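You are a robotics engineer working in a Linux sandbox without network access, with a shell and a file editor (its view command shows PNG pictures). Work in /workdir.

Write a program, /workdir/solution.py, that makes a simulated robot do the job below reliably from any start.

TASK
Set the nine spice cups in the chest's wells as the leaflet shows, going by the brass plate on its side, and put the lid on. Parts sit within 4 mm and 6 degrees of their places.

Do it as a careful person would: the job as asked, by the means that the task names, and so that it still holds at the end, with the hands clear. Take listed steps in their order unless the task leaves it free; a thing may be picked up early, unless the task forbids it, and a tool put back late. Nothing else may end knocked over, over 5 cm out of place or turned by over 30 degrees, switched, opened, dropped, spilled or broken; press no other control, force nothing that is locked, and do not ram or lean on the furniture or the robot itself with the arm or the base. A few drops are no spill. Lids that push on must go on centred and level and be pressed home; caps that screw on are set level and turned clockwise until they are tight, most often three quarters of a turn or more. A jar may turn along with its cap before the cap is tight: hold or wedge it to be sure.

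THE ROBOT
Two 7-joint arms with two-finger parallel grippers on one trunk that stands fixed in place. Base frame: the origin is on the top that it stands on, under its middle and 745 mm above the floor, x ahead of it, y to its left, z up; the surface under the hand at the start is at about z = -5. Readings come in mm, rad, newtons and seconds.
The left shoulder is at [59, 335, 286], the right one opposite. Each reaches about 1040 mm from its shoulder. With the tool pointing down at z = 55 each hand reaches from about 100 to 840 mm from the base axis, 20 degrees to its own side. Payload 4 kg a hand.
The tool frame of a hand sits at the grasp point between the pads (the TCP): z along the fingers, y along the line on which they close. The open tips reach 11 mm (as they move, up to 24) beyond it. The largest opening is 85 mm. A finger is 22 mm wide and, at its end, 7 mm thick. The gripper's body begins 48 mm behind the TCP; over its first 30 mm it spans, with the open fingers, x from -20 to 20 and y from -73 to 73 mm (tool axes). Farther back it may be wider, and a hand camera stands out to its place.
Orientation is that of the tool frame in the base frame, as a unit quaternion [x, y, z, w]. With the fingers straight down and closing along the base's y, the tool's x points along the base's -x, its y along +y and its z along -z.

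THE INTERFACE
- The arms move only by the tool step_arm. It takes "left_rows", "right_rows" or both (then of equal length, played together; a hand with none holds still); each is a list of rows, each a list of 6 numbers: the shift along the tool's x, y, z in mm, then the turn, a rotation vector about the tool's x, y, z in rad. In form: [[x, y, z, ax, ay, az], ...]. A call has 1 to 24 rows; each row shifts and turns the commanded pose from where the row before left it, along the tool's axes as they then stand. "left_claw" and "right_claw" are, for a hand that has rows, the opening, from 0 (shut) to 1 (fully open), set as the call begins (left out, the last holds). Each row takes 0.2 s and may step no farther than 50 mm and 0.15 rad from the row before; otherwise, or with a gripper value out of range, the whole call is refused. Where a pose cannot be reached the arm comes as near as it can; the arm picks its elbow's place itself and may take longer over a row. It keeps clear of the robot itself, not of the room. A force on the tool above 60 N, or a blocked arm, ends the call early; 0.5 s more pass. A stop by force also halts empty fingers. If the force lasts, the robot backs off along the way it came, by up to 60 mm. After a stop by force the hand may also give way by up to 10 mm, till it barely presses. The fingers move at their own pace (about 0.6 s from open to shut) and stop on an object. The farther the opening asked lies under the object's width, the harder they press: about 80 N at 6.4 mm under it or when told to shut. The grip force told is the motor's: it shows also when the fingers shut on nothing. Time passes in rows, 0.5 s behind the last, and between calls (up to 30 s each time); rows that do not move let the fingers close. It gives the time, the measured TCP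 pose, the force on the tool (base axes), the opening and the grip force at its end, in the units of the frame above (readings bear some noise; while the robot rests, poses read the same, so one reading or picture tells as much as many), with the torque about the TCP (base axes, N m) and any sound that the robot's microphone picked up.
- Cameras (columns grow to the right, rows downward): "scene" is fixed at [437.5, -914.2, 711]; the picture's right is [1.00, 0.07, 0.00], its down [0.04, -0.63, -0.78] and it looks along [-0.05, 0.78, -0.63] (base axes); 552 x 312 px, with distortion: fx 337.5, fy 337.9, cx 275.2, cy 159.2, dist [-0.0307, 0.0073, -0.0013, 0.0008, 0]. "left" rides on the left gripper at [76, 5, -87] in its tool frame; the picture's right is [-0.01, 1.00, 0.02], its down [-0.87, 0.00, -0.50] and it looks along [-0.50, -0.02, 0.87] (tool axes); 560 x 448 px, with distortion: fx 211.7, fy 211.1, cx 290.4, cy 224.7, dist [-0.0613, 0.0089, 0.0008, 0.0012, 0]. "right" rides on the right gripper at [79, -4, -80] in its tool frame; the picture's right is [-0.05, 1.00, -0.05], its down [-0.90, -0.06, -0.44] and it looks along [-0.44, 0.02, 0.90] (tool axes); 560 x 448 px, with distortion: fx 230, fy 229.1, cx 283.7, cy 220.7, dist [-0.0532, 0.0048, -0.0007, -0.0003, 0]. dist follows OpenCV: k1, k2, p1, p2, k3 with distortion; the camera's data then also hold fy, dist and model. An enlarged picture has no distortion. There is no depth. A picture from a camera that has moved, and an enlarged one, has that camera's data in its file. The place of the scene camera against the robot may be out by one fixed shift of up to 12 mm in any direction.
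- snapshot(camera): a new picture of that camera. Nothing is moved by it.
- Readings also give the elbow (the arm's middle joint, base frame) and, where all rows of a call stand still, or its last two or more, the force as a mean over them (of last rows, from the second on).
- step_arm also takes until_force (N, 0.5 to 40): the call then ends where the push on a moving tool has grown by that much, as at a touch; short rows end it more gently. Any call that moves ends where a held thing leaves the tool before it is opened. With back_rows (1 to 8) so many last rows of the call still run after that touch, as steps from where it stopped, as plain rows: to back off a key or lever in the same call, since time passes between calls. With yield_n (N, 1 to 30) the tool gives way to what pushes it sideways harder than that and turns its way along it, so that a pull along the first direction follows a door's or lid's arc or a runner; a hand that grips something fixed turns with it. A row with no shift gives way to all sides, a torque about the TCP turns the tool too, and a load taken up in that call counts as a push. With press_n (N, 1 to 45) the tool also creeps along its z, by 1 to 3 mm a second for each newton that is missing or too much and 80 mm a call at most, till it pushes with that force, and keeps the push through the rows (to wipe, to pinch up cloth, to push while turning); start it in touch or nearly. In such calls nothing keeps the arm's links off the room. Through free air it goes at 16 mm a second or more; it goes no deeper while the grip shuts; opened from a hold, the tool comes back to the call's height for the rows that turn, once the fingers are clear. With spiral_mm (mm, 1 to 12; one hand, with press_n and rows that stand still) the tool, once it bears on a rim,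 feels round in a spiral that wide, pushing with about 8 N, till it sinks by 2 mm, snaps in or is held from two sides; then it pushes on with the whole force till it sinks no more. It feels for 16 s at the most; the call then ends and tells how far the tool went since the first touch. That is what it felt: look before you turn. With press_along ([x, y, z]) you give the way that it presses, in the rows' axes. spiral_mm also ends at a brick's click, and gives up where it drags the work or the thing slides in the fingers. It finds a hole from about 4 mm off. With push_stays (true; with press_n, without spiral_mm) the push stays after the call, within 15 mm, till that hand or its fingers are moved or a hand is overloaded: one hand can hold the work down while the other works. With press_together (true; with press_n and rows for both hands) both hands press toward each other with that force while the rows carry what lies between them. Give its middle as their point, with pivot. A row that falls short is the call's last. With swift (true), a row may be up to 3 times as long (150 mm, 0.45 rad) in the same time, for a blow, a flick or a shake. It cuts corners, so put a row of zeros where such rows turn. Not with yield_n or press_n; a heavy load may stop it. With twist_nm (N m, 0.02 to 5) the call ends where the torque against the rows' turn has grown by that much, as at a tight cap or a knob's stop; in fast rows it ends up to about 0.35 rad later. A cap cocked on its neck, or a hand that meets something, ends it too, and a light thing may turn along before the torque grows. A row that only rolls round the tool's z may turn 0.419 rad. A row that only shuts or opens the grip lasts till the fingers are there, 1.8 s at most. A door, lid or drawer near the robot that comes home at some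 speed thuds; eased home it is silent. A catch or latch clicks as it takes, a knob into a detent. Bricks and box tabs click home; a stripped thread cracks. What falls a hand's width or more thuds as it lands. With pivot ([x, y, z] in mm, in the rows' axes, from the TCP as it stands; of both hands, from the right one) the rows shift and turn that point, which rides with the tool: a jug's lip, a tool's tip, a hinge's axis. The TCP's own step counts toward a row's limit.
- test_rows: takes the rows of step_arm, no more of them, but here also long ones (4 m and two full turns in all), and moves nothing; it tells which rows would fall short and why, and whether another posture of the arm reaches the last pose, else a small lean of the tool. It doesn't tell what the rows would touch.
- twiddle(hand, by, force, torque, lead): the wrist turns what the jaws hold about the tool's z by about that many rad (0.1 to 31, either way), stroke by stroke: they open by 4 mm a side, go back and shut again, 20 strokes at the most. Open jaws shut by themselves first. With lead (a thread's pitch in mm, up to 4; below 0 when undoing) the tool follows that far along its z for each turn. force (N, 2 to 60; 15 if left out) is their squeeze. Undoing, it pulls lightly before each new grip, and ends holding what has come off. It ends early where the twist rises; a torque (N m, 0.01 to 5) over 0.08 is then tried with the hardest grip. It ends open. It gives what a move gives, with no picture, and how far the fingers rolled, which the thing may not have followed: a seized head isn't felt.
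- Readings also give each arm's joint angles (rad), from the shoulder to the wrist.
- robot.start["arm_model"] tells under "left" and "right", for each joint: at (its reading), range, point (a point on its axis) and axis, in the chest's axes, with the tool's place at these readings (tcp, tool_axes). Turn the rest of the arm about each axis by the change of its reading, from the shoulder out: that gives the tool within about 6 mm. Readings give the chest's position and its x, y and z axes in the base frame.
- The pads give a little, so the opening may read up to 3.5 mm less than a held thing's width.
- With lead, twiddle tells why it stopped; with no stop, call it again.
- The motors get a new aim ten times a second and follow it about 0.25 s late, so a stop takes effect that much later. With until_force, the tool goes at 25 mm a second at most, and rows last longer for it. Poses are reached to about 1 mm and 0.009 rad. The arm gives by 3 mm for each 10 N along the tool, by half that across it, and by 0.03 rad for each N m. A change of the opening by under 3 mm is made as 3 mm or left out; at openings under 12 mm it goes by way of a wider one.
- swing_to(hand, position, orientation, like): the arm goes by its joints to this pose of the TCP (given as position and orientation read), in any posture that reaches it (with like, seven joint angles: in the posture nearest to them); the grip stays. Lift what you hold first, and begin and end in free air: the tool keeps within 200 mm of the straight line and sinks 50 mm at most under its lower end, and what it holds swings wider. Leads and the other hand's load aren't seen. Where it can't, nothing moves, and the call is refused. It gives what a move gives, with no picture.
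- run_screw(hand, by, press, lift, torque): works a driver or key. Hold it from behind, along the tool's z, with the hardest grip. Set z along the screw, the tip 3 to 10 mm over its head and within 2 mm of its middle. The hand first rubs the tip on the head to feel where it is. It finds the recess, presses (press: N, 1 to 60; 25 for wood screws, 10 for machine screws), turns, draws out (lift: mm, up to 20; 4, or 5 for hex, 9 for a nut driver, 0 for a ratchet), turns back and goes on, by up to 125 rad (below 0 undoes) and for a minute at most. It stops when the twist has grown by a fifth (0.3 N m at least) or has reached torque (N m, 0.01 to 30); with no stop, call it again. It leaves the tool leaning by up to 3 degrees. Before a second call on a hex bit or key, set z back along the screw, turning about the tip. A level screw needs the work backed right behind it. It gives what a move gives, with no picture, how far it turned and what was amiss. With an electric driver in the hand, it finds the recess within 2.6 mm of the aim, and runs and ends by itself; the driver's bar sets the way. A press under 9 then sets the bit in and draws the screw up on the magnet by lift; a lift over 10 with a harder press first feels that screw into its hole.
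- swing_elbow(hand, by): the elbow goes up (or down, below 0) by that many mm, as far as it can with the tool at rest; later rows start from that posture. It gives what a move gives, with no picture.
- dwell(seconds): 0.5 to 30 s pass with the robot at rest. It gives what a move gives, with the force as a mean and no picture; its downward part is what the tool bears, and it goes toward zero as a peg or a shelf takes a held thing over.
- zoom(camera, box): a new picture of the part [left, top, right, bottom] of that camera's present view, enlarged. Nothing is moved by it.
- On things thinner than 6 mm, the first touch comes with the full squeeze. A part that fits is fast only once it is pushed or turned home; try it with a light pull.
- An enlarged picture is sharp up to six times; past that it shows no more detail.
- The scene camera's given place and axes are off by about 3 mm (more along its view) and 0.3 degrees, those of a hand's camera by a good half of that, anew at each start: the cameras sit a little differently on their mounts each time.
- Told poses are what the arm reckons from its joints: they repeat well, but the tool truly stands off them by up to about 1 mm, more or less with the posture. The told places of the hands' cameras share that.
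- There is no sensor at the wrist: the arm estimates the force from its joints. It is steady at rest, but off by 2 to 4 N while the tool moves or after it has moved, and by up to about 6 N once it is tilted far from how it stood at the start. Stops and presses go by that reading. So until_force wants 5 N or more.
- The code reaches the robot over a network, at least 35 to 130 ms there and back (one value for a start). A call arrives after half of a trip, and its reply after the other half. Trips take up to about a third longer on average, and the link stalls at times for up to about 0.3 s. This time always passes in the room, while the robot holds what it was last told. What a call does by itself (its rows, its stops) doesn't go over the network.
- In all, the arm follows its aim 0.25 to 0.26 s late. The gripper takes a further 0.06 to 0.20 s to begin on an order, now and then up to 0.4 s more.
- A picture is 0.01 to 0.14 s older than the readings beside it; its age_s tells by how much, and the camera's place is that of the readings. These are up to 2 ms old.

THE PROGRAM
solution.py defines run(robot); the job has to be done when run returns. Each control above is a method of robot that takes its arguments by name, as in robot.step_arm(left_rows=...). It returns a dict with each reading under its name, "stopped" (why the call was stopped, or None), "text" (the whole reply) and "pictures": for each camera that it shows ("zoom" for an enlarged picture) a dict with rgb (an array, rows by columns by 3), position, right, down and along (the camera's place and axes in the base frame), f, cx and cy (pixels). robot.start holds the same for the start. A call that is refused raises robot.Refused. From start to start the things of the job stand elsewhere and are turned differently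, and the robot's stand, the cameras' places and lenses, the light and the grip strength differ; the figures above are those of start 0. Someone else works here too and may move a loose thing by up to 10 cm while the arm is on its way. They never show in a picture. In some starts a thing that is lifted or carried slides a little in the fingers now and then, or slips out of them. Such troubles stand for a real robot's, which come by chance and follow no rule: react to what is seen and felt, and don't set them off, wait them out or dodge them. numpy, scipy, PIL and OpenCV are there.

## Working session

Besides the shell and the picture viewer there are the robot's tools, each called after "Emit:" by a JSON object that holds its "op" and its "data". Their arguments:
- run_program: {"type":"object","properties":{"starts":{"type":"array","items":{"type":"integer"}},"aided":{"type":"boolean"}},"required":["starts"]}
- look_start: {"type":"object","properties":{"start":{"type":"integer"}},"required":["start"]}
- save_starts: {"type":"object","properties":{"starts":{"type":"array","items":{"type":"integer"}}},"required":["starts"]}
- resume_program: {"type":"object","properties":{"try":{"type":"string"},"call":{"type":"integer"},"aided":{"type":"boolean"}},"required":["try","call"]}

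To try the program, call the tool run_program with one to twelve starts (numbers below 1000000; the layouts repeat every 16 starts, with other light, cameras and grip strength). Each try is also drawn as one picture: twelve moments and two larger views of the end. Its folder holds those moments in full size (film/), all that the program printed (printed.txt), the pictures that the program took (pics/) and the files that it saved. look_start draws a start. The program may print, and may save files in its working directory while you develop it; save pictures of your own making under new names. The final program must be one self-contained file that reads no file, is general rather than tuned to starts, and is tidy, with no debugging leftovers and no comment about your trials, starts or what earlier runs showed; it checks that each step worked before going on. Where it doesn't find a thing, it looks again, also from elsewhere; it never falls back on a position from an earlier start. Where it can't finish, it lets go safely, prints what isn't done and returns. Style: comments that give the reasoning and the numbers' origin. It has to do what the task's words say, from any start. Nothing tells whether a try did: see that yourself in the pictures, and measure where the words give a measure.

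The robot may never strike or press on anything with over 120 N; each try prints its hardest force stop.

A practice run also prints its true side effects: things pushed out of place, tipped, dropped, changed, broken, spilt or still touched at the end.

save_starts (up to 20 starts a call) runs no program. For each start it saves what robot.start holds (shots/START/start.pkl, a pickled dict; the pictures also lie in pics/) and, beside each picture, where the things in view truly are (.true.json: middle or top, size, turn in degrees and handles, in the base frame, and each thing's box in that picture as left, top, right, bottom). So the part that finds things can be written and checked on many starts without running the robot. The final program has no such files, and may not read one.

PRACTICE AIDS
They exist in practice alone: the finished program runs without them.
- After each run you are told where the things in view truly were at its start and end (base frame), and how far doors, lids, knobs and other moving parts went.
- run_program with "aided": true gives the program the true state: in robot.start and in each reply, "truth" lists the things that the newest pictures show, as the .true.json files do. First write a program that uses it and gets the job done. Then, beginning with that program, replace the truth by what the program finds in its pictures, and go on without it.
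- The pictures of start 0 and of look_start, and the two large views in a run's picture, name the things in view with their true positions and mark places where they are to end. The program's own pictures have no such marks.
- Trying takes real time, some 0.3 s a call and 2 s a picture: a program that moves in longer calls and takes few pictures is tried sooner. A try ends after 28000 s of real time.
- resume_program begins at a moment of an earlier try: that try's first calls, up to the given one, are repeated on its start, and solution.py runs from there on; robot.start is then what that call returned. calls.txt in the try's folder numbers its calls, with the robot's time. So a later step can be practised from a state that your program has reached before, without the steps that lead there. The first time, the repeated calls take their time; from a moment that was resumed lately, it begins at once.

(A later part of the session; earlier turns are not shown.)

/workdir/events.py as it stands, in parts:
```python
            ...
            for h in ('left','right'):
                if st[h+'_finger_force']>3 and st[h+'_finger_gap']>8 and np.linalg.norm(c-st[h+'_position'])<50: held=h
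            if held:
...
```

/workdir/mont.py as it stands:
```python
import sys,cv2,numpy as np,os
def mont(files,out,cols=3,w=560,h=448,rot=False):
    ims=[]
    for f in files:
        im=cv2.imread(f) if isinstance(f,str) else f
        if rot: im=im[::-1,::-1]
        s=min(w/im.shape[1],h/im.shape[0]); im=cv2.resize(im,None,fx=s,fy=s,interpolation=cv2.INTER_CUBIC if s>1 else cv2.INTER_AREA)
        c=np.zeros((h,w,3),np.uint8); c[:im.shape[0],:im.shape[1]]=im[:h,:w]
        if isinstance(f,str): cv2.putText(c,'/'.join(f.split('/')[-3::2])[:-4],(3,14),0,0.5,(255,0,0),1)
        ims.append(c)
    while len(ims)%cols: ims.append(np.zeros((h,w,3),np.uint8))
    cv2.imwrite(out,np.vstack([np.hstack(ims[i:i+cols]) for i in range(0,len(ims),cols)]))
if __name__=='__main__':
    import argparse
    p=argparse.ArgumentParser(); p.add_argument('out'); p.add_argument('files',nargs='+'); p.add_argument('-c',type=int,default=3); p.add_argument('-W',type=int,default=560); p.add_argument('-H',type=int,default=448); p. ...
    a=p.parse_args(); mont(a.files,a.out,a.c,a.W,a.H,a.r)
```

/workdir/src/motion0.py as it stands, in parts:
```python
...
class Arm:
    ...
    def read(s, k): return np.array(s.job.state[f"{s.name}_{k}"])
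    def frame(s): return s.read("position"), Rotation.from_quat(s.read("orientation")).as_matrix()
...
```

```bash
cd /workdir && cat > src/a_head.py <<'EOF'
"""Sets nine spice cups into the wells of a chest as its leaflet shows, and puts the lid on.

The hand cameras find the chest, the lid, the leaflet and the cups, and read the leaflet's plan.
A cup has under 1 mm of play in its well, less than the cameras' mounts are out. So the cameras
are first calibrated on the chest, and each part is measured against its seat in one and the same
picture just before it goes in.

Units are mm, rad and N, in the base frame unless said otherwise. A "pose" of a hand is
[x, y, z, yaw, tilt]: the TCP, a turn about the vertical, and a lean about the jaws' closing line.
"""
import itertools

import cv2
import numpy as np
from scipy.ndimage import gaussian_filter1d, maximum_filter
from scipy.optimize import least_squares, linear_sum_assignment, minimize
from scipy.spatial import ConvexHull
from scipy.spatial.transform import Rotation

EOF
cat > src/c_view.py <<'EOF'

class Setback(Exception):
    """A step did not work out; the caller looks again and tries anew."""


class Slipped(Setback):
    """The held part has left the fingers."""


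# ---------------------------------------------------------------------------------- geometry

def wrap(angle, period=2 * np.pi):
    return (angle + period / 2) % period - period / 2


def norm(v):
    return np.linalg.norm(v, axis=-1)


def unit(v):
    return v / np.maximum(norm(v), 1e-9)[..., None]


def stack(*columns):
    """Broadcasts its arguments and joins them along a new last axis."""
    return np.stack(np.broadcast_arrays(*columns), -1).astype(float)


def grid(*axes):
    """All combinations of the given values, one to a row."""
    return stack(*np.meshgrid(*axes, indexing="ij")).reshape(-1, len(axes))


def heading(angle):
    return stack(np.cos(angle), np.sin(angle), 0)


def turn(vector):
    return Rotation.from_rotvec(vector).as_matrix()


def tool_axes(pose):
    """The tool's x, y and z as columns. With yaw and tilt 0 they are -x, +y and -z of the base."""
    ahead, tilt = heading(pose[..., 3]), pose[..., 4, None]
    return np.stack([-ahead * np.cos(tilt) - UP * np.sin(tilt), np.cross(UP, ahead),
                     ahead * np.sin(tilt) - UP * np.cos(tilt)], -1)


def raised(pose, by):
    return pose + np.array([0, 0, by, 0, 0])


def tip_reach(gap):
    """How far the fingertips reach beyond the TCP: they swing on an arc from 11 mm (open) to 24 mm (shut)."""
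    return 24 - 13 * (gap / MAX_GAP) ** 2


def circle(count):
    return heading(np.arange(count) * 2 * np.pi / count)


def square(half, z, count, span=0.9):
    """Points on the four sides of a level square, and the outward direction at each."""
    out = np.repeat(circle(4), count, 0)
    along = np.tile(np.linspace(-span, span, count), 4)[:, None]
    return half * (out + along * np.cross(UP, out)) + z * UP, out


def behind_box(eye, points, low, high):
    """Whether the line of sight to each point passes through an axis-parallel box."""
    ray = points - eye
    ray = np.where(abs(ray) < 1e-6, 1e-6, ray)
    a, b = (np.array(low) - eye) / ray, (np.array(high) - eye) / ray
    return np.maximum(np.minimum(a, b).max(-1), 0) < np.minimum(np.maximum(a, b).min(-1), 1)


def behind_post(eye, points, foot, radius, height):
    """Whether the line of sight to each point passes through an upright cylinder."""
    ray = points - eye
    drop = np.minimum(ray[..., 2], -1e-6)
    enter = np.maximum((foot[2] + height - eye[2]) / drop, 0)
    leave = np.minimum((foot[2] - eye[2]) / drop, 1)
    nearest = ray[..., :2] @ (foot[:2] - eye[:2]) / np.maximum(norm(ray[..., :2]) ** 2, 1e-6)
    nearest = np.clip(nearest, enter, leave)[..., None]
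    return (enter < leave) & (norm(eye[:2] + nearest * ray[..., :2] - foot[:2]) < radius)


# ---------------------------------------------------------------------------------- pictures

class View:
    """A picture from a hand camera, with the hand's place and opening at that moment."""

    def __init__(self, picture, hand, tcp, axes, gap, mount):
        self.hand, self.tcp, self.axes, self.gap = hand, tcp, axes, gap
        self.rgb = np.asarray(picture["rgb"], np.float32)
        self.size = np.array(self.rgb.shape[1::-1])
        self.focal = np.array([picture["f"], picture.get("fy", picture["f"])])
        self.centre = np.array([picture["cx"], picture["cy"]])
        self.dist = picture.get("dist", np.zeros(5))
        self.told_eye = np.array(picture["position"], float)
        told = np.column_stack([picture[key] for key in ("right", "down", "along")])
        self.told_frame = Rotation.from_matrix(told).as_matrix()
        self.remount(mount)

    def remount(self, mount):
        """Corrects the told camera by a shift and a rotation vector, both in the tool's axes."""
        self.eye = self.told_eye + self.axes @ mount[:3]
        self.frame = turn(self.axes @ mount[3:]) @ self.told_frame

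    def project(self, points):
        seen = (points - self.eye) @ self.frame
        # Beyond 68 degrees off the axis (slope 2.5) all is out of the picture and the lens model void.
        depth = np.maximum(seen[..., 2], norm(seen[..., :2]) / 2.5 + 1e-6)
        x, y = seen[..., 0] / depth, seen[..., 1] / depth
        k1, k2, p1, p2, k3 = self.dist
        r2 = x * x + y * y
        gain = 1 + r2 * (k1 + r2 * (k2 + r2 * k3))
        return self.centre + self.focal * stack(x * gain + 2 * p1 * x * y + p2 * (r2 + 2 * x * x),
                                                y * gain + 2 * p2 * x * y + p1 * (r2 + 2 * y * y))

    def pixels(self, at, image=None):
        """The picture (or an image made from it), interpolated at these pixel places."""
        image = self.rgb if image is None else image
        # cv2.remap wants a map of under 32768 columns and rows.
        flat = np.asarray(at, np.float32).reshape(-1, 2)
        sheet = np.resize(flat, (len(flat) // 512 + 1, 512, 2))
        values = cv2.remap(image, sheet, None, cv2.INTER_LINEAR, borderMode=cv2.BORDER_REPLICATE)
        return values.reshape(-1, *image.shape[2:])[:len(flat)].reshape(at.shape[:-1] + image.shape[2:])

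    def colour(self, points):
        return self.pixels(self.project(points))

    def shows(self, points):
        """Whether each point is in the picture and not behind the hand itself."""
        at = self.project(points)
        inside = ((at > 3) & (at < self.size - 4)).all(-1)
        eye, local = (self.eye - self.tcp) @ self.axes, (points - self.tcp) @ self.axes
        half, tip = self.gap / 2, tip_reach(self.gap)
        hidden = behind_box(eye, local, (-22, -78, -130), (22, 78, tip - 48))
        for side in (1, -1):
            for wide, thick, end in ((12.5, 9, tip + 2), (16, 24, tip - 20)):
                low, high = sorted((side * (half - 1), side * (half + thick)))
                hidden |= behind_box(eye, local, (-wide, low, -60), (wide, high, end))
        return inside & ~hidden

    def box(self, points):
        """The part of the picture that holds the points, as the zoom wants it."""
        at = self.project(points)
        low = np.clip(at.min(0), 0, self.size - 60)
        high = np.clip(at.max(0), low + 50, self.size - 1)
        return [int(v) for v in (*low, *high)]


def redness(rgb):
    """About 0.27 on the wood and 0 on the grey table, in light or shadow alike."""
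    return (rgb[..., 0] - rgb[..., 1]) / (rgb[..., 0] + rgb[..., 1] + 10)


def find_edges(view, points, tangents, outward, kinds, reach):
    """Seeks the picture's edge within `reach` mm across each point of a model's outline.

    Gives the edges' pixel places, the normals there, and which of the points have a clear edge.
    """
    at = view.project(points)
    along = unit(view.project(points + 0.5 * tangents) - at)
    normals = along[:, ::-1] * [1, -1]
    normals *= np.where(((view.project(points + outward) - at) * normals).sum(1) < 0, -1, 1)[:, None]
    span = np.maximum(reach * view.focal[0] / ((points - view.eye) @ view.frame[:, 2]), 1.5)
    steps = np.arange(-np.ceil(span.max()) - 3, np.ceil(span.max()) + 3.1, 0.5)
    lines = at[:, None] + steps[:, None] * normals[:, None]
    # Five parallel lines are averaged against the grain.
    profile = np.mean([view.pixels(lines + k * along[:, None]) for k in range(-2, 3)], 0)
    slope = 2 * gaussian_filter1d(profile, 1.4, axis=1, order=1)
    strength = norm(slope)
    strength[kinds == HOLE] = slope[kinds == HOLE].sum(-1) / np.sqrt(3)
    # The wood ends where its redness falls off; this tells its outline from that of its shadow.
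    fall = -2 * gaussian_filter1d(redness(profile), 2.0, axis=1, order=1)
    strength[kinds == WOOD] *= np.clip(fall[kinds == WOOD] / 0.02 - 0.3, 0, 1)
    peak = (strength[:, 1:-1] >= strength[:, :-2]) & (strength[:, 1:-1] > strength[:, 2:])
    off = steps[1:-1] / span[:, None]
    worth = np.where(peak & (abs(off) <= 1), strength[:, 1:-1] * (1 - 0.6 * off ** 2), 0)
    best, rows = worth.argmax(1) + 1, np.arange(len(at))
    before, top, after = (strength[rows, best + k] for k in (-1, 0, 1))
    between = np.clip(0.5 * (after - before) / np.maximum(2 * top - before - after, 1e-6), -1, 1)
    return at + (steps[best] + 0.5 * between)[:, None] * normals, normals, worth.max(1) > EDGE_FLOOR


def fit_outline(views, outline, guess, spread, reaches, hidden=None, prepare=None):
    """Fits a model's outline to the edges in the views.

    outline(params, view) gives points, tangents, outward directions and kinds of edge. `spread` says
    how far each parameter is expected from `guess`; `reaches` are the shrinking search widths.
    Gives the parameters and the share of the visible outline that has an edge where it should.
    """
    guess, spread = np.array(guess, float), np.array(spread, float)

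    def misses(step, matches):
        params = guess + step * spread
        if prepare:
            prepare(params)
        return np.concatenate([((view.project(outline(params, view)[0][used]) - edges) * normals).sum(1) / pixel
                               for view, used, edges, normals, pixel in matches])

    step = np.zeros(len(guess))
    for reach in reaches:
        matches, sought = [], 0
        if prepare:
            prepare(guess + step * spread)
        for view in views:
            model = outline(guess + step * spread, view)
            visible = view.shows(model[0]) & (model[3] != UNSEEN)
            used = np.flatnonzero(visible & ~hidden(view, model[0]) if hidden else visible)
            if len(used):
                edges, normals, clear = find_edges(view, *(part[used] for part in model), reach)
                # Misses count in pixels, but the models themselves are only good to about 0.35 mm.
                pixel = np.maximum(0.35 * view.focal[0] / norm(model[0][used] - view.eye), 1)
                matches.append((view, used[clear], edges[clear], normals[clear], pixel[clear]))
                sought += len(used)
        if sum(len(match[1]) for match in matches) < 12:
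            return guess, 0.0
        soft = max(0.6, reach / 4)

        def costs(step):
            miss = misses(step, matches)
            return np.r_[np.sign(miss) * soft * np.sqrt(np.log1p((miss / soft) ** 2)), step]

        step = least_squares(costs, step, method="lm", xtol=1e-4, ftol=1e-5).x
    return guess + step * spread, (abs(misses(step, matches)) < 1.3).sum() / sought

EOF
cat > src/b_const.py <<'EOF'
HANDS = ("left", "right")
UP = np.array([0.0, 0.0, 1.0])
MAX_GAP = 85.0
UNSEEN, ANY, WOOD, HOLE = range(4)
EDGE_FLOOR = 2.0
EOF
cat > dev.py <<'EOF'
import pickle,glob,os
exec(''.join(open(f).read() for f in sorted(glob.glob('/workdir/src/[a-z]_*.py'))))
import mont
def key(n): return 'lid' if 'lid' in n else 'chest' if 'wooden' in n else n.split()[0]
def load(d):
    """[(call index, call name, View, truth)] of a logged run"""
    log=pickle.load(open(d+'/log.pkl','rb')); out=[]; T={}
    for i,(n,kw,r) in enumerate(log):
        if not isinstance(r,dict): continue
        if 'clock' in r: st=r
        T={**T,**{key(t['name']):t for t in r.get('truth',[])}}
        if n in('snapshot','zoom') and kw['camera']!='scene':
            h=kw['camera']; v=View(list(r['pictures'].values())[0],h,np.array(st[h+'_position']),Rotation.from_quat(st[h+'_orientation']).as_matrix(),st[h+'_finger_gap'],np.zeros(6)); v.force=st[h+'_finger_force']
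            out.append((i,n,v,T))
    return out
def draw(v,pts,col=(0,255,0),im=None,k=2):
    if im is None: im=cv2.resize(v.rgb[:,:,::-1].astype(np.uint8),None,fx=k,fy=k,interpolation=cv2.INTER_CUBIC)
    for p in v.project(pts): cv2.circle(im,tuple(int(round(((c+.5)*k-.5)*4)) for c in p),4,col,-1,cv2.LINE_AA,2)
    return im
EOF
cat > tmp/dims.py <<'EOF'
from dev import *
np.set_printoptions(precision=2,suppress=True,linewidth=200)
for s in (20,27,39):
    T,log=pickle.load(open(f'runs/003_start{s}/log.pkl','rb'))
    C=T['wooden spice chest'];L=T['spice chest lid']; sc=C['size'][0]/216
    V=[View(p,h,*ps,85,np.zeros(6)) for t,h,ps,p in log if t in('chestz','leafz')]
    W=[View(p,h,*ps,85,np.zeros(6)) for t,h,ps,p in log if t in('chest',)]
    def outline(q,view):
        x,y,z,yaw,pitch,rw,zw,half,zl=q[:9]
        R=turn(yaw*UP); o=np.array([x,y,z])
        c=circle(24); w=(grid([-1,0,1],[-1,0,1],[0])*pitch+zw*UP)[:,None]+rw*c; w=w.reshape(-1,3); wo=np.tile(c,(9,1))
        p,out=square(half,zl,25); eye=(view.eye-o)@R/sc; p[((eye-p)*out).sum(1)>0,2]=0
        P=np.r_[w,p]*sc@R.T+o; O=np.r_[wo,out]@R.T
        return P,np.cross(UP,O),O,np.r_[np.full(len(w),HOLE),np.full(len(p),WOOD)]
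    def prep(q):
        for v in V+W: v.remount(q[9:])
    q,g=fit_outline(V,outline,[*C['centre'][:2],C['foot_top_z'][0],np.radians(C['yaw']),64,25.7,27,108,22,0,0,0,0,0,0],[5,5,.3,.1,1,1,.3,1,2,3,3,3,.005,.005,.005],(8,4,2,1.2),prepare=prep)
    print(s,C['centre'],C['foot_top_z'],C['size'],q[:12],np.degrees(q[12:]),round(g,2))
    for v in V[1:]+W:
        q2,g=fit_outline([v],outline,q,[3,3,3,.03,.001,1,.001,1,.001]+[1e-5]*6,(2,1.2)); print('   ',(q2-q)[[0,1,2,5,7]],round(g,2))
    V=[View(p,h,*ps,85,q[9:]) for t,h,ps,p in log if t in('lidz',)]
    def lid(q,view):
        x,y,z,yaw,half,inner,top,kr,kz=q
        R=turn(yaw*UP); o=np.array([x,y,z])
        p,out=square(half,top,25); eye=(view.eye-o)@R/sc; p[((eye-p)*out).sum(1)>0,2]=0
        p2,o2=square(inner,top,25); c=circle(24)
        P=np.r_[p,p2,c*kr+kz*UP]*sc@R.T+o; O=np.r_[out,-o2,c]@R.T
        return P,np.cross(UP,O),O,np.r_[np.full(100,WOOD),np.full(100,ANY),np.where(c@eye<0,ANY,UNSEEN)]
    q2,g=fit_outline(V,lid,[*L['centre'][:2],q[2],np.radians(L['yaw']),108,94,35,13,56],[5,5,.01,.1,1,2,3,1,2],(8,4,2,1.2))
    print('  lid',L['centre'],q2,g)
EOF
PYTHONPATH=. python3 tmp/dims.py
```

```text
Traceback (most recent call last):
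  File "/workdir/tmp/dims.py", line 1, in <module>
    from dev import *
  File "/workdir/dev.py", line 2, in <module>
    exec(''.join(open(f).read() for f in sorted(glob.glob('/workdir/src/[a-z]_*.py'))))
    ~~~~^^^^^^^^^^^^^^^^^^^^^^^^^^^^^^^^^^^^^^^^^^^^^^^^^^^^^^^^^^^^^^^^^^^^^^^^^^^^^^^
  File "<string>", line 13, in <module>
ModuleNotFoundError: No module named 'cv2'
```

```bash
cd /workdir && ls -la . src tmp runs && cat src/a_head.py src/b_const.py src/c_view.py
```

```text
.:
total 64
drwxr-xr-x  9 agent agent  4096 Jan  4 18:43 .
drwxr-xr-x 22 root  root   4096 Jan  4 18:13 ..
drwxr-xr-x  2 agent agent  4096 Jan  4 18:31 __pycache__
-rw-r--r--  1 agent agent  1125 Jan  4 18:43 dev.py
-rw-r--r--  1 agent agent  2388 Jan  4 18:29 events.py
-rw-r--r--  1 agent agent   693 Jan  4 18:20 geo.py
-rw-r--r--  1 agent agent  1052 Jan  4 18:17 mont.py
drwxr-xr-x  2 agent agent  4096 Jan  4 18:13 pics
drwxr-xr-x 20 agent agent  4096 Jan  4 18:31 runs
drwxr-xr-x 18 agent agent  4096 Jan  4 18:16 shots
-rw-r--r--  1 agent agent 11352 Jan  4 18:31 solution.py
drwxr-xr-x  2 agent agent  4096 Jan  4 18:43 src
drwxr-xr-x  3 agent agent  4096 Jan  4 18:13 start0
drwxr-xr-x  2 agent agent  4096 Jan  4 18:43 tmp

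runs:
total 80
drwxr-xr-x 20 agent agent 4096 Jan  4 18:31 .
drwxr-xr-x  9 agent agent 4096 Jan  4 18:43 ..
drwxr-xr-x  4 agent agent 4096 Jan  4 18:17 002_start0
drwxr-xr-x  4 agent agent 4096 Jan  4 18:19 003_start17
drwxr-xr-x  4 agent agent 4096 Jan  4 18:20 003_start20
drwxr-xr-x  4 agent agent 4096 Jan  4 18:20 003_start27
drwxr-xr-x  4 agent agent 4096 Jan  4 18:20 003_start39
drwxr-xr-x  4 agent agent 4096 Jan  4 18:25 004_start1
drwxr-xr-x  4 agent agent 4096 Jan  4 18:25 004_start4
drwxr-xr-x  4 agent agent 4096 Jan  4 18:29 005_start0
drwxr-xr-x  4 agent agent 4096 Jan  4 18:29 005_start2
drwxr-xr-x  4 agent agent 4096 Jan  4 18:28 005_start3
drwxr-xr-x  4 agent agent 4096 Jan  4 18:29 005_start5
drwxr-xr-x  4 agent agent 4096 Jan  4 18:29 005_start6
drwxr-xr-x  4 agent agent 4096 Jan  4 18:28 005_start7
drwxr-xr-x  4 agent agent 4096 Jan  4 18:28 005_start8
drwxr-xr-x  4 agent agent 4096 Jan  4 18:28 005_start9
drwxr-xr-x  4 agent agent 4096 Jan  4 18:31 006_start9
drwxr-xr-x  4 agent agent 4096 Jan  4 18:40 007_start6
drwxr-xr-x  4 agent agent 4096 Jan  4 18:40 007_start9

src:
total 56
drwxr-xr-x 2 agent agent  4096 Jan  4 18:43 .
drwxr-xr-x 9 agent agent  4096 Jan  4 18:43 ..
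-rw-r--r-- 1 agent agent   874 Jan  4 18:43 a_head.py
-rw-r--r-- 1 agent agent  7807 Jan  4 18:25 aided0.py
-rw-r--r-- 1 agent agent   124 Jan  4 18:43 b_const.py
-rw-r--r-- 1 agent agent 10406 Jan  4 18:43 c_view.py
-rw-r--r-- 1 agent agent  1990 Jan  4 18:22 logger.py
-rw-r--r-- 1 agent agent  4289 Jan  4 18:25 motion0.py
-rw-r--r-- 1 agent agent  5073 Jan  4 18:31 stick.py

tmp:
total 10268
drwxr-xr-x 2 agent agent    4096 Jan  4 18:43 .
drwxr-xr-x 9 agent agent    4096 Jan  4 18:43 ..
-rw-r--r-- 1 agent agent 1081808 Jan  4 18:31 a.png
-rw-r--r-- 1 agent agent 1422015 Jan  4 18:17 b.png
-rw-r--r-- 1 agent agent    1978 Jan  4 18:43 dims.py
-rw-r--r-- 1 agent agent 4017007 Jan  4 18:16 sc0.png
-rw-r--r-- 1 agent agent 3971299 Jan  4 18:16 sc1.png
"""Sets nine spice cups into the wells of a chest as its leaflet shows, and puts the lid on.

The hand cameras find the chest, the lid, the leaflet and the cups, and read the leaflet's plan.
A cup has under 1 mm of play in its well, less than the cameras' mounts are out. So the cameras
are first calibrated on the chest, and each part is measured against its seat in one and the same
picture just before it goes in.

Units are mm, rad and N, in the base frame unless said otherwise. A "pose" of a hand is
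[x, y, z, yaw, tilt]: the TCP, a turn about the vertical, and a lean about the jaws' closing line.
"""
import itertools

import cv2
import numpy as np
from scipy.ndimage import gaussian_filter1d, maximum_filter
from scipy.optimize import least_squares, linear_sum_assignment, minimize
from scipy.spatial import ConvexHull
from scipy.spatial.transform import Rotation

HANDS = ("left", "right")
UP = np.array([0.0, 0.0, 1.0])
MAX_GAP = 85.0
UNSEEN, ANY, WOOD, HOLE = range(4)
EDGE_FLOOR = 2.0

class Setback(Exception):
    """A step did not work out; the caller looks again and tries anew."""


class Slipped(Setback):
    """The held part has left the fingers."""


# ---------------------------------------------------------------------------------- geometry

def wrap(angle, period=2 * np.pi):
    return (angle + period / 2) % period - period / 2


def norm(v):
    return np.linalg.norm(v, axis=-1)


def unit(v):
    return v / np.maximum(norm(v), 1e-9)[..., None]


def stack(*columns):
    """Broadcasts its arguments and joins them along a new last axis."""
    return np.stack(np.broadcast_arrays(*columns), -1).astype(float)


def grid(*axes):
    """All combinations of the given values, one to a row."""
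    return stack(*np.meshgrid(*axes, indexing="ij")).reshape(-1, len(axes))


def heading(angle):
    return stack(np.cos(angle), np.sin(angle), 0)


def turn(vector):
    return Rotation.from_rotvec(vector).as_matrix()


def tool_axes(pose):
    """The tool's x, y and z as columns. With yaw and tilt 0 they are -x, +y and -z of the base."""
    ahead, tilt = heading(pose[..., 3]), pose[..., 4, None]
    return np.stack([-ahead * np.cos(tilt) - UP * np.sin(tilt), np.cross(UP, ahead),
                     ahead * np.sin(tilt) - UP * np.cos(tilt)], -1)


def raised(pose, by):
    return pose + np.array([0, 0, by, 0, 0])


def tip_reach(gap):
    """How far the fingertips reach beyond the TCP: they swing on an arc from 11 mm (open) to 24 mm (shut)."""
    return 24 - 13 * (gap / MAX_GAP) ** 2


def circle(count):
    return heading(np.arange(count) * 2 * np.pi / count)


def square(half, z, count, span=0.9):
    """Points on the four sides of a level square, and the outward direction at each."""
    out = np.repeat(circle(4), count, 0)
    along = np.tile(np.linspace(-span, span, count), 4)[:, None]
    return half * (out + along * np.cross(UP, out)) + z * UP, out


def behind_box(eye, points, low, high):
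    """Whether the line of sight to each point passes through an axis-parallel box."""
    ray = points - eye
    ray = np.where(abs(ray) < 1e-6, 1e-6, ray)
    a, b = (np.array(low) - eye) / ray, (np.array(high) - eye) / ray
    return np.maximum(np.minimum(a, b).max(-1), 0) < np.minimum(np.maximum(a, b).min(-1), 1)


def behind_post(eye, points, foot, radius, height):
    """Whether the line of sight to each point passes through an upright cylinder."""
    ray = points - eye
    drop = np.minimum(ray[..., 2], -1e-6)
    enter = np.maximum((foot[2] + height - eye[2]) / drop, 0)
    leave = np.minimum((foot[2] - eye[2]) / drop, 1)
    nearest = ray[..., :2] @ (foot[:2] - eye[:2]) / np.maximum(norm(ray[..., :2]) ** 2, 1e-6)
    nearest = np.clip(nearest, enter, leave)[..., None]
    return (enter < leave) & (norm(eye[:2] + nearest * ray[..., :2] - foot[:2]) < radius)


# ---------------------------------------------------------------------------------- pictures

class View:
    """A picture from a hand camera, with the hand's place and opening at that moment."""

    def __init__(self, picture, hand, tcp, axes, gap, mount):
        self.hand, self.tcp, self.axes, self.gap = hand, tcp, axes, gap
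        self.rgb = np.asarray(picture["rgb"], np.float32)
        self.size = np.array(self.rgb.shape[1::-1])
        self.focal = np.array([picture["f"], picture.get("fy", picture["f"])])
        self.centre = np.array([picture["cx"], picture["cy"]])
        self.dist = picture.get("dist", np.zeros(5))
        self.told_eye = np.array(picture["position"], float)
        told = np.column_stack([picture[key] for key in ("right", "down", "along")])
        self.told_frame = Rotation.from_matrix(told).as_matrix()
        self.remount(mount)

    def remount(self, mount):
        """Corrects the told camera by a shift and a rotation vector, both in the tool's axes."""
        self.eye = self.told_eye + self.axes @ mount[:3]
        self.frame = turn(self.axes @ mount[3:]) @ self.told_frame

    def project(self, points):
        seen = (points - self.eye) @ self.frame
        # Beyond 68 degrees off the axis (slope 2.5) all is out of the picture and the lens model void.
        depth = np.maximum(seen[..., 2], norm(seen[..., :2]) / 2.5 + 1e-6)
        x, y = seen[..., 0] / depth, seen[..., 1] / depth
        k1, k2, p1, p2, k3 = self.dist
        r2 = x * x + y * y
        gain = 1 + r2 * (k1 + r2 * (k2 + r2 * k3))
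        return self.centre + self.focal * stack(x * gain + 2 * p1 * x * y + p2 * (r2 + 2 * x * x),
                                                y * gain + 2 * p2 * x * y + p1 * (r2 + 2 * y * y))

    def pixels(self, at, image=None):
        """The picture (or an image made from it), interpolated at these pixel places."""
        image = self.rgb if image is None else image
        # cv2.remap wants a map of under 32768 columns and rows.
        flat = np.asarray(at, np.float32).reshape(-1, 2)
        sheet = np.resize(flat, (len(flat) // 512 + 1, 512, 2))
        values = cv2.remap(image, sheet, None, cv2.INTER_LINEAR, borderMode=cv2.BORDER_REPLICATE)
        return values.reshape(-1, *image.shape[2:])[:len(flat)].reshape(at.shape[:-1] + image.shape[2:])

    def colour(self, points):
        return self.pixels(self.project(points))

    def shows(self, points):
        """Whether each point is in the picture and not behind the hand itself."""
        at = self.project(points)
        inside = ((at > 3) & (at < self.size - 4)).all(-1)
        eye, local = (self.eye - self.tcp) @ self.axes, (points - self.tcp) @ self.axes
        half, tip = self.gap / 2, tip_reach(self.gap)
        hidden = behind_box(eye, local, (-22, -78, -130), (22, 78, tip - 48))
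        for side in (1, -1):
            for wide, thick, end in ((12.5, 9, tip + 2), (16, 24, tip - 20)):
                low, high = sorted((side * (half - 1), side * (half + thick)))
                hidden |= behind_box(eye, local, (-wide, low, -60), (wide, high, end))
        return inside & ~hidden

    def box(self, points):
        """The part of the picture that holds the points, as the zoom wants it."""
        at = self.project(points)
        low = np.clip(at.min(0), 0, self.size - 60)
        high = np.clip(at.max(0), low + 50, self.size - 1)
        return [int(v) for v in (*low, *high)]


def redness(rgb):
    """About 0.27 on the wood and 0 on the grey table, in light or shadow alike."""
    return (rgb[..., 0] - rgb[..., 1]) / (rgb[..., 0] + rgb[..., 1] + 10)


def find_edges(view, points, tangents, outward, kinds, reach):
    """Seeks the picture's edge within `reach` mm across each point of a model's outline.

    Gives the edges' pixel places, the normals there, and which of the points have a clear edge.
    """
    at = view.project(points)
    along = unit(view.project(points + 0.5 * tangents) - at)
    normals = along[:, ::-1] * [1, -1]
    normals *= np.where(((view.project(points + outward) - at) * normals).sum(1) < 0, -1, 1)[:, None]
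    span = np.maximum(reach * view.focal[0] / ((points - view.eye) @ view.frame[:, 2]), 1.5)
    steps = np.arange(-np.ceil(span.max()) - 3, np.ceil(span.max()) + 3.1, 0.5)
    lines = at[:, None] + steps[:, None] * normals[:, None]
    # Five parallel lines are averaged against the grain.
    profile = np.mean([view.pixels(lines + k * along[:, None]) for k in range(-2, 3)], 0)
    slope = 2 * gaussian_filter1d(profile, 1.4, axis=1, order=1)
    strength = norm(slope)
    strength[kinds == HOLE] = slope[kinds == HOLE].sum(-1) / np.sqrt(3)
    # The wood ends where its redness falls off; this tells its outline from that of its shadow.
    fall = -2 * gaussian_filter1d(redness(profile), 2.0, axis=1, order=1)
    strength[kinds == WOOD] *= np.clip(fall[kinds == WOOD] / 0.02 - 0.3, 0, 1)
    peak = (strength[:, 1:-1] >= strength[:, :-2]) & (strength[:, 1:-1] > strength[:, 2:])
    off = steps[1:-1] / span[:, None]
    worth = np.where(peak & (abs(off) <= 1), strength[:, 1:-1] * (1 - 0.6 * off ** 2), 0)
    best, rows = worth.argmax(1) + 1, np.arange(len(at))
    before, top, after = (strength[rows, best + k] for k in (-1, 0, 1))
    between = np.clip(0.5 * (after - before) / np.maximum(2 * top - before - after, 1e-6), -1, 1)
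    return at + (steps[best] + 0.5 * between)[:, None] * normals, normals, worth.max(1) > EDGE_FLOOR


def fit_outline(views, outline, guess, spread, reaches, hidden=None, prepare=None):
    """Fits a model's outline to the edges in the views.

    outline(params, view) gives points, tangents, outward directions and kinds of edge. `spread` says
    how far each parameter is expected from `guess`; `reaches` are the shrinking search widths.
    Gives the parameters and the share of the visible outline that has an edge where it should.
    """
    guess, spread = np.array(guess, float), np.array(spread, float)

    def misses(step, matches):
        params = guess + step * spread
        if prepare:
            prepare(params)
        return np.concatenate([((view.project(outline(params, view)[0][used]) - edges) * normals).sum(1) / pixel
                               for view, used, edges, normals, pixel in matches])

    step = np.zeros(len(guess))
    for reach in reaches:
        matches, sought = [], 0
        if prepare:
            prepare(guess + step * spread)
        for view in views:
            model = outline(guess + step * spread, view)
            visible = view.shows(model[0]) & (model[3] != UNSEEN)
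            used = np.flatnonzero(visible & ~hidden(view, model[0]) if hidden else visible)
            if len(used):
                edges, normals, clear = find_edges(view, *(part[used] for part in model), reach)
                # Misses count in pixels, but the models themselves are only good to about 0.35 mm.
                pixel = np.maximum(0.35 * view.focal[0] / norm(model[0][used] - view.eye), 1)
                matches.append((view, used[clear], edges[clear], normals[clear], pixel[clear]))
                sought += len(used)
        if sum(len(match[1]) for match in matches) < 12:
            return guess, 0.0
        soft = max(0.6, reach / 4)

        def costs(step):
            miss = misses(step, matches)
            return np.r_[np.sign(miss) * soft * np.sqrt(np.log1p((miss / soft) ** 2)), step]

        step = least_squares(costs, step, method="lm", xtol=1e-4, ftol=1e-5).x
    return guess + step * spread, (abs(misses(step, matches)) < 1.3).sum() / sought
```

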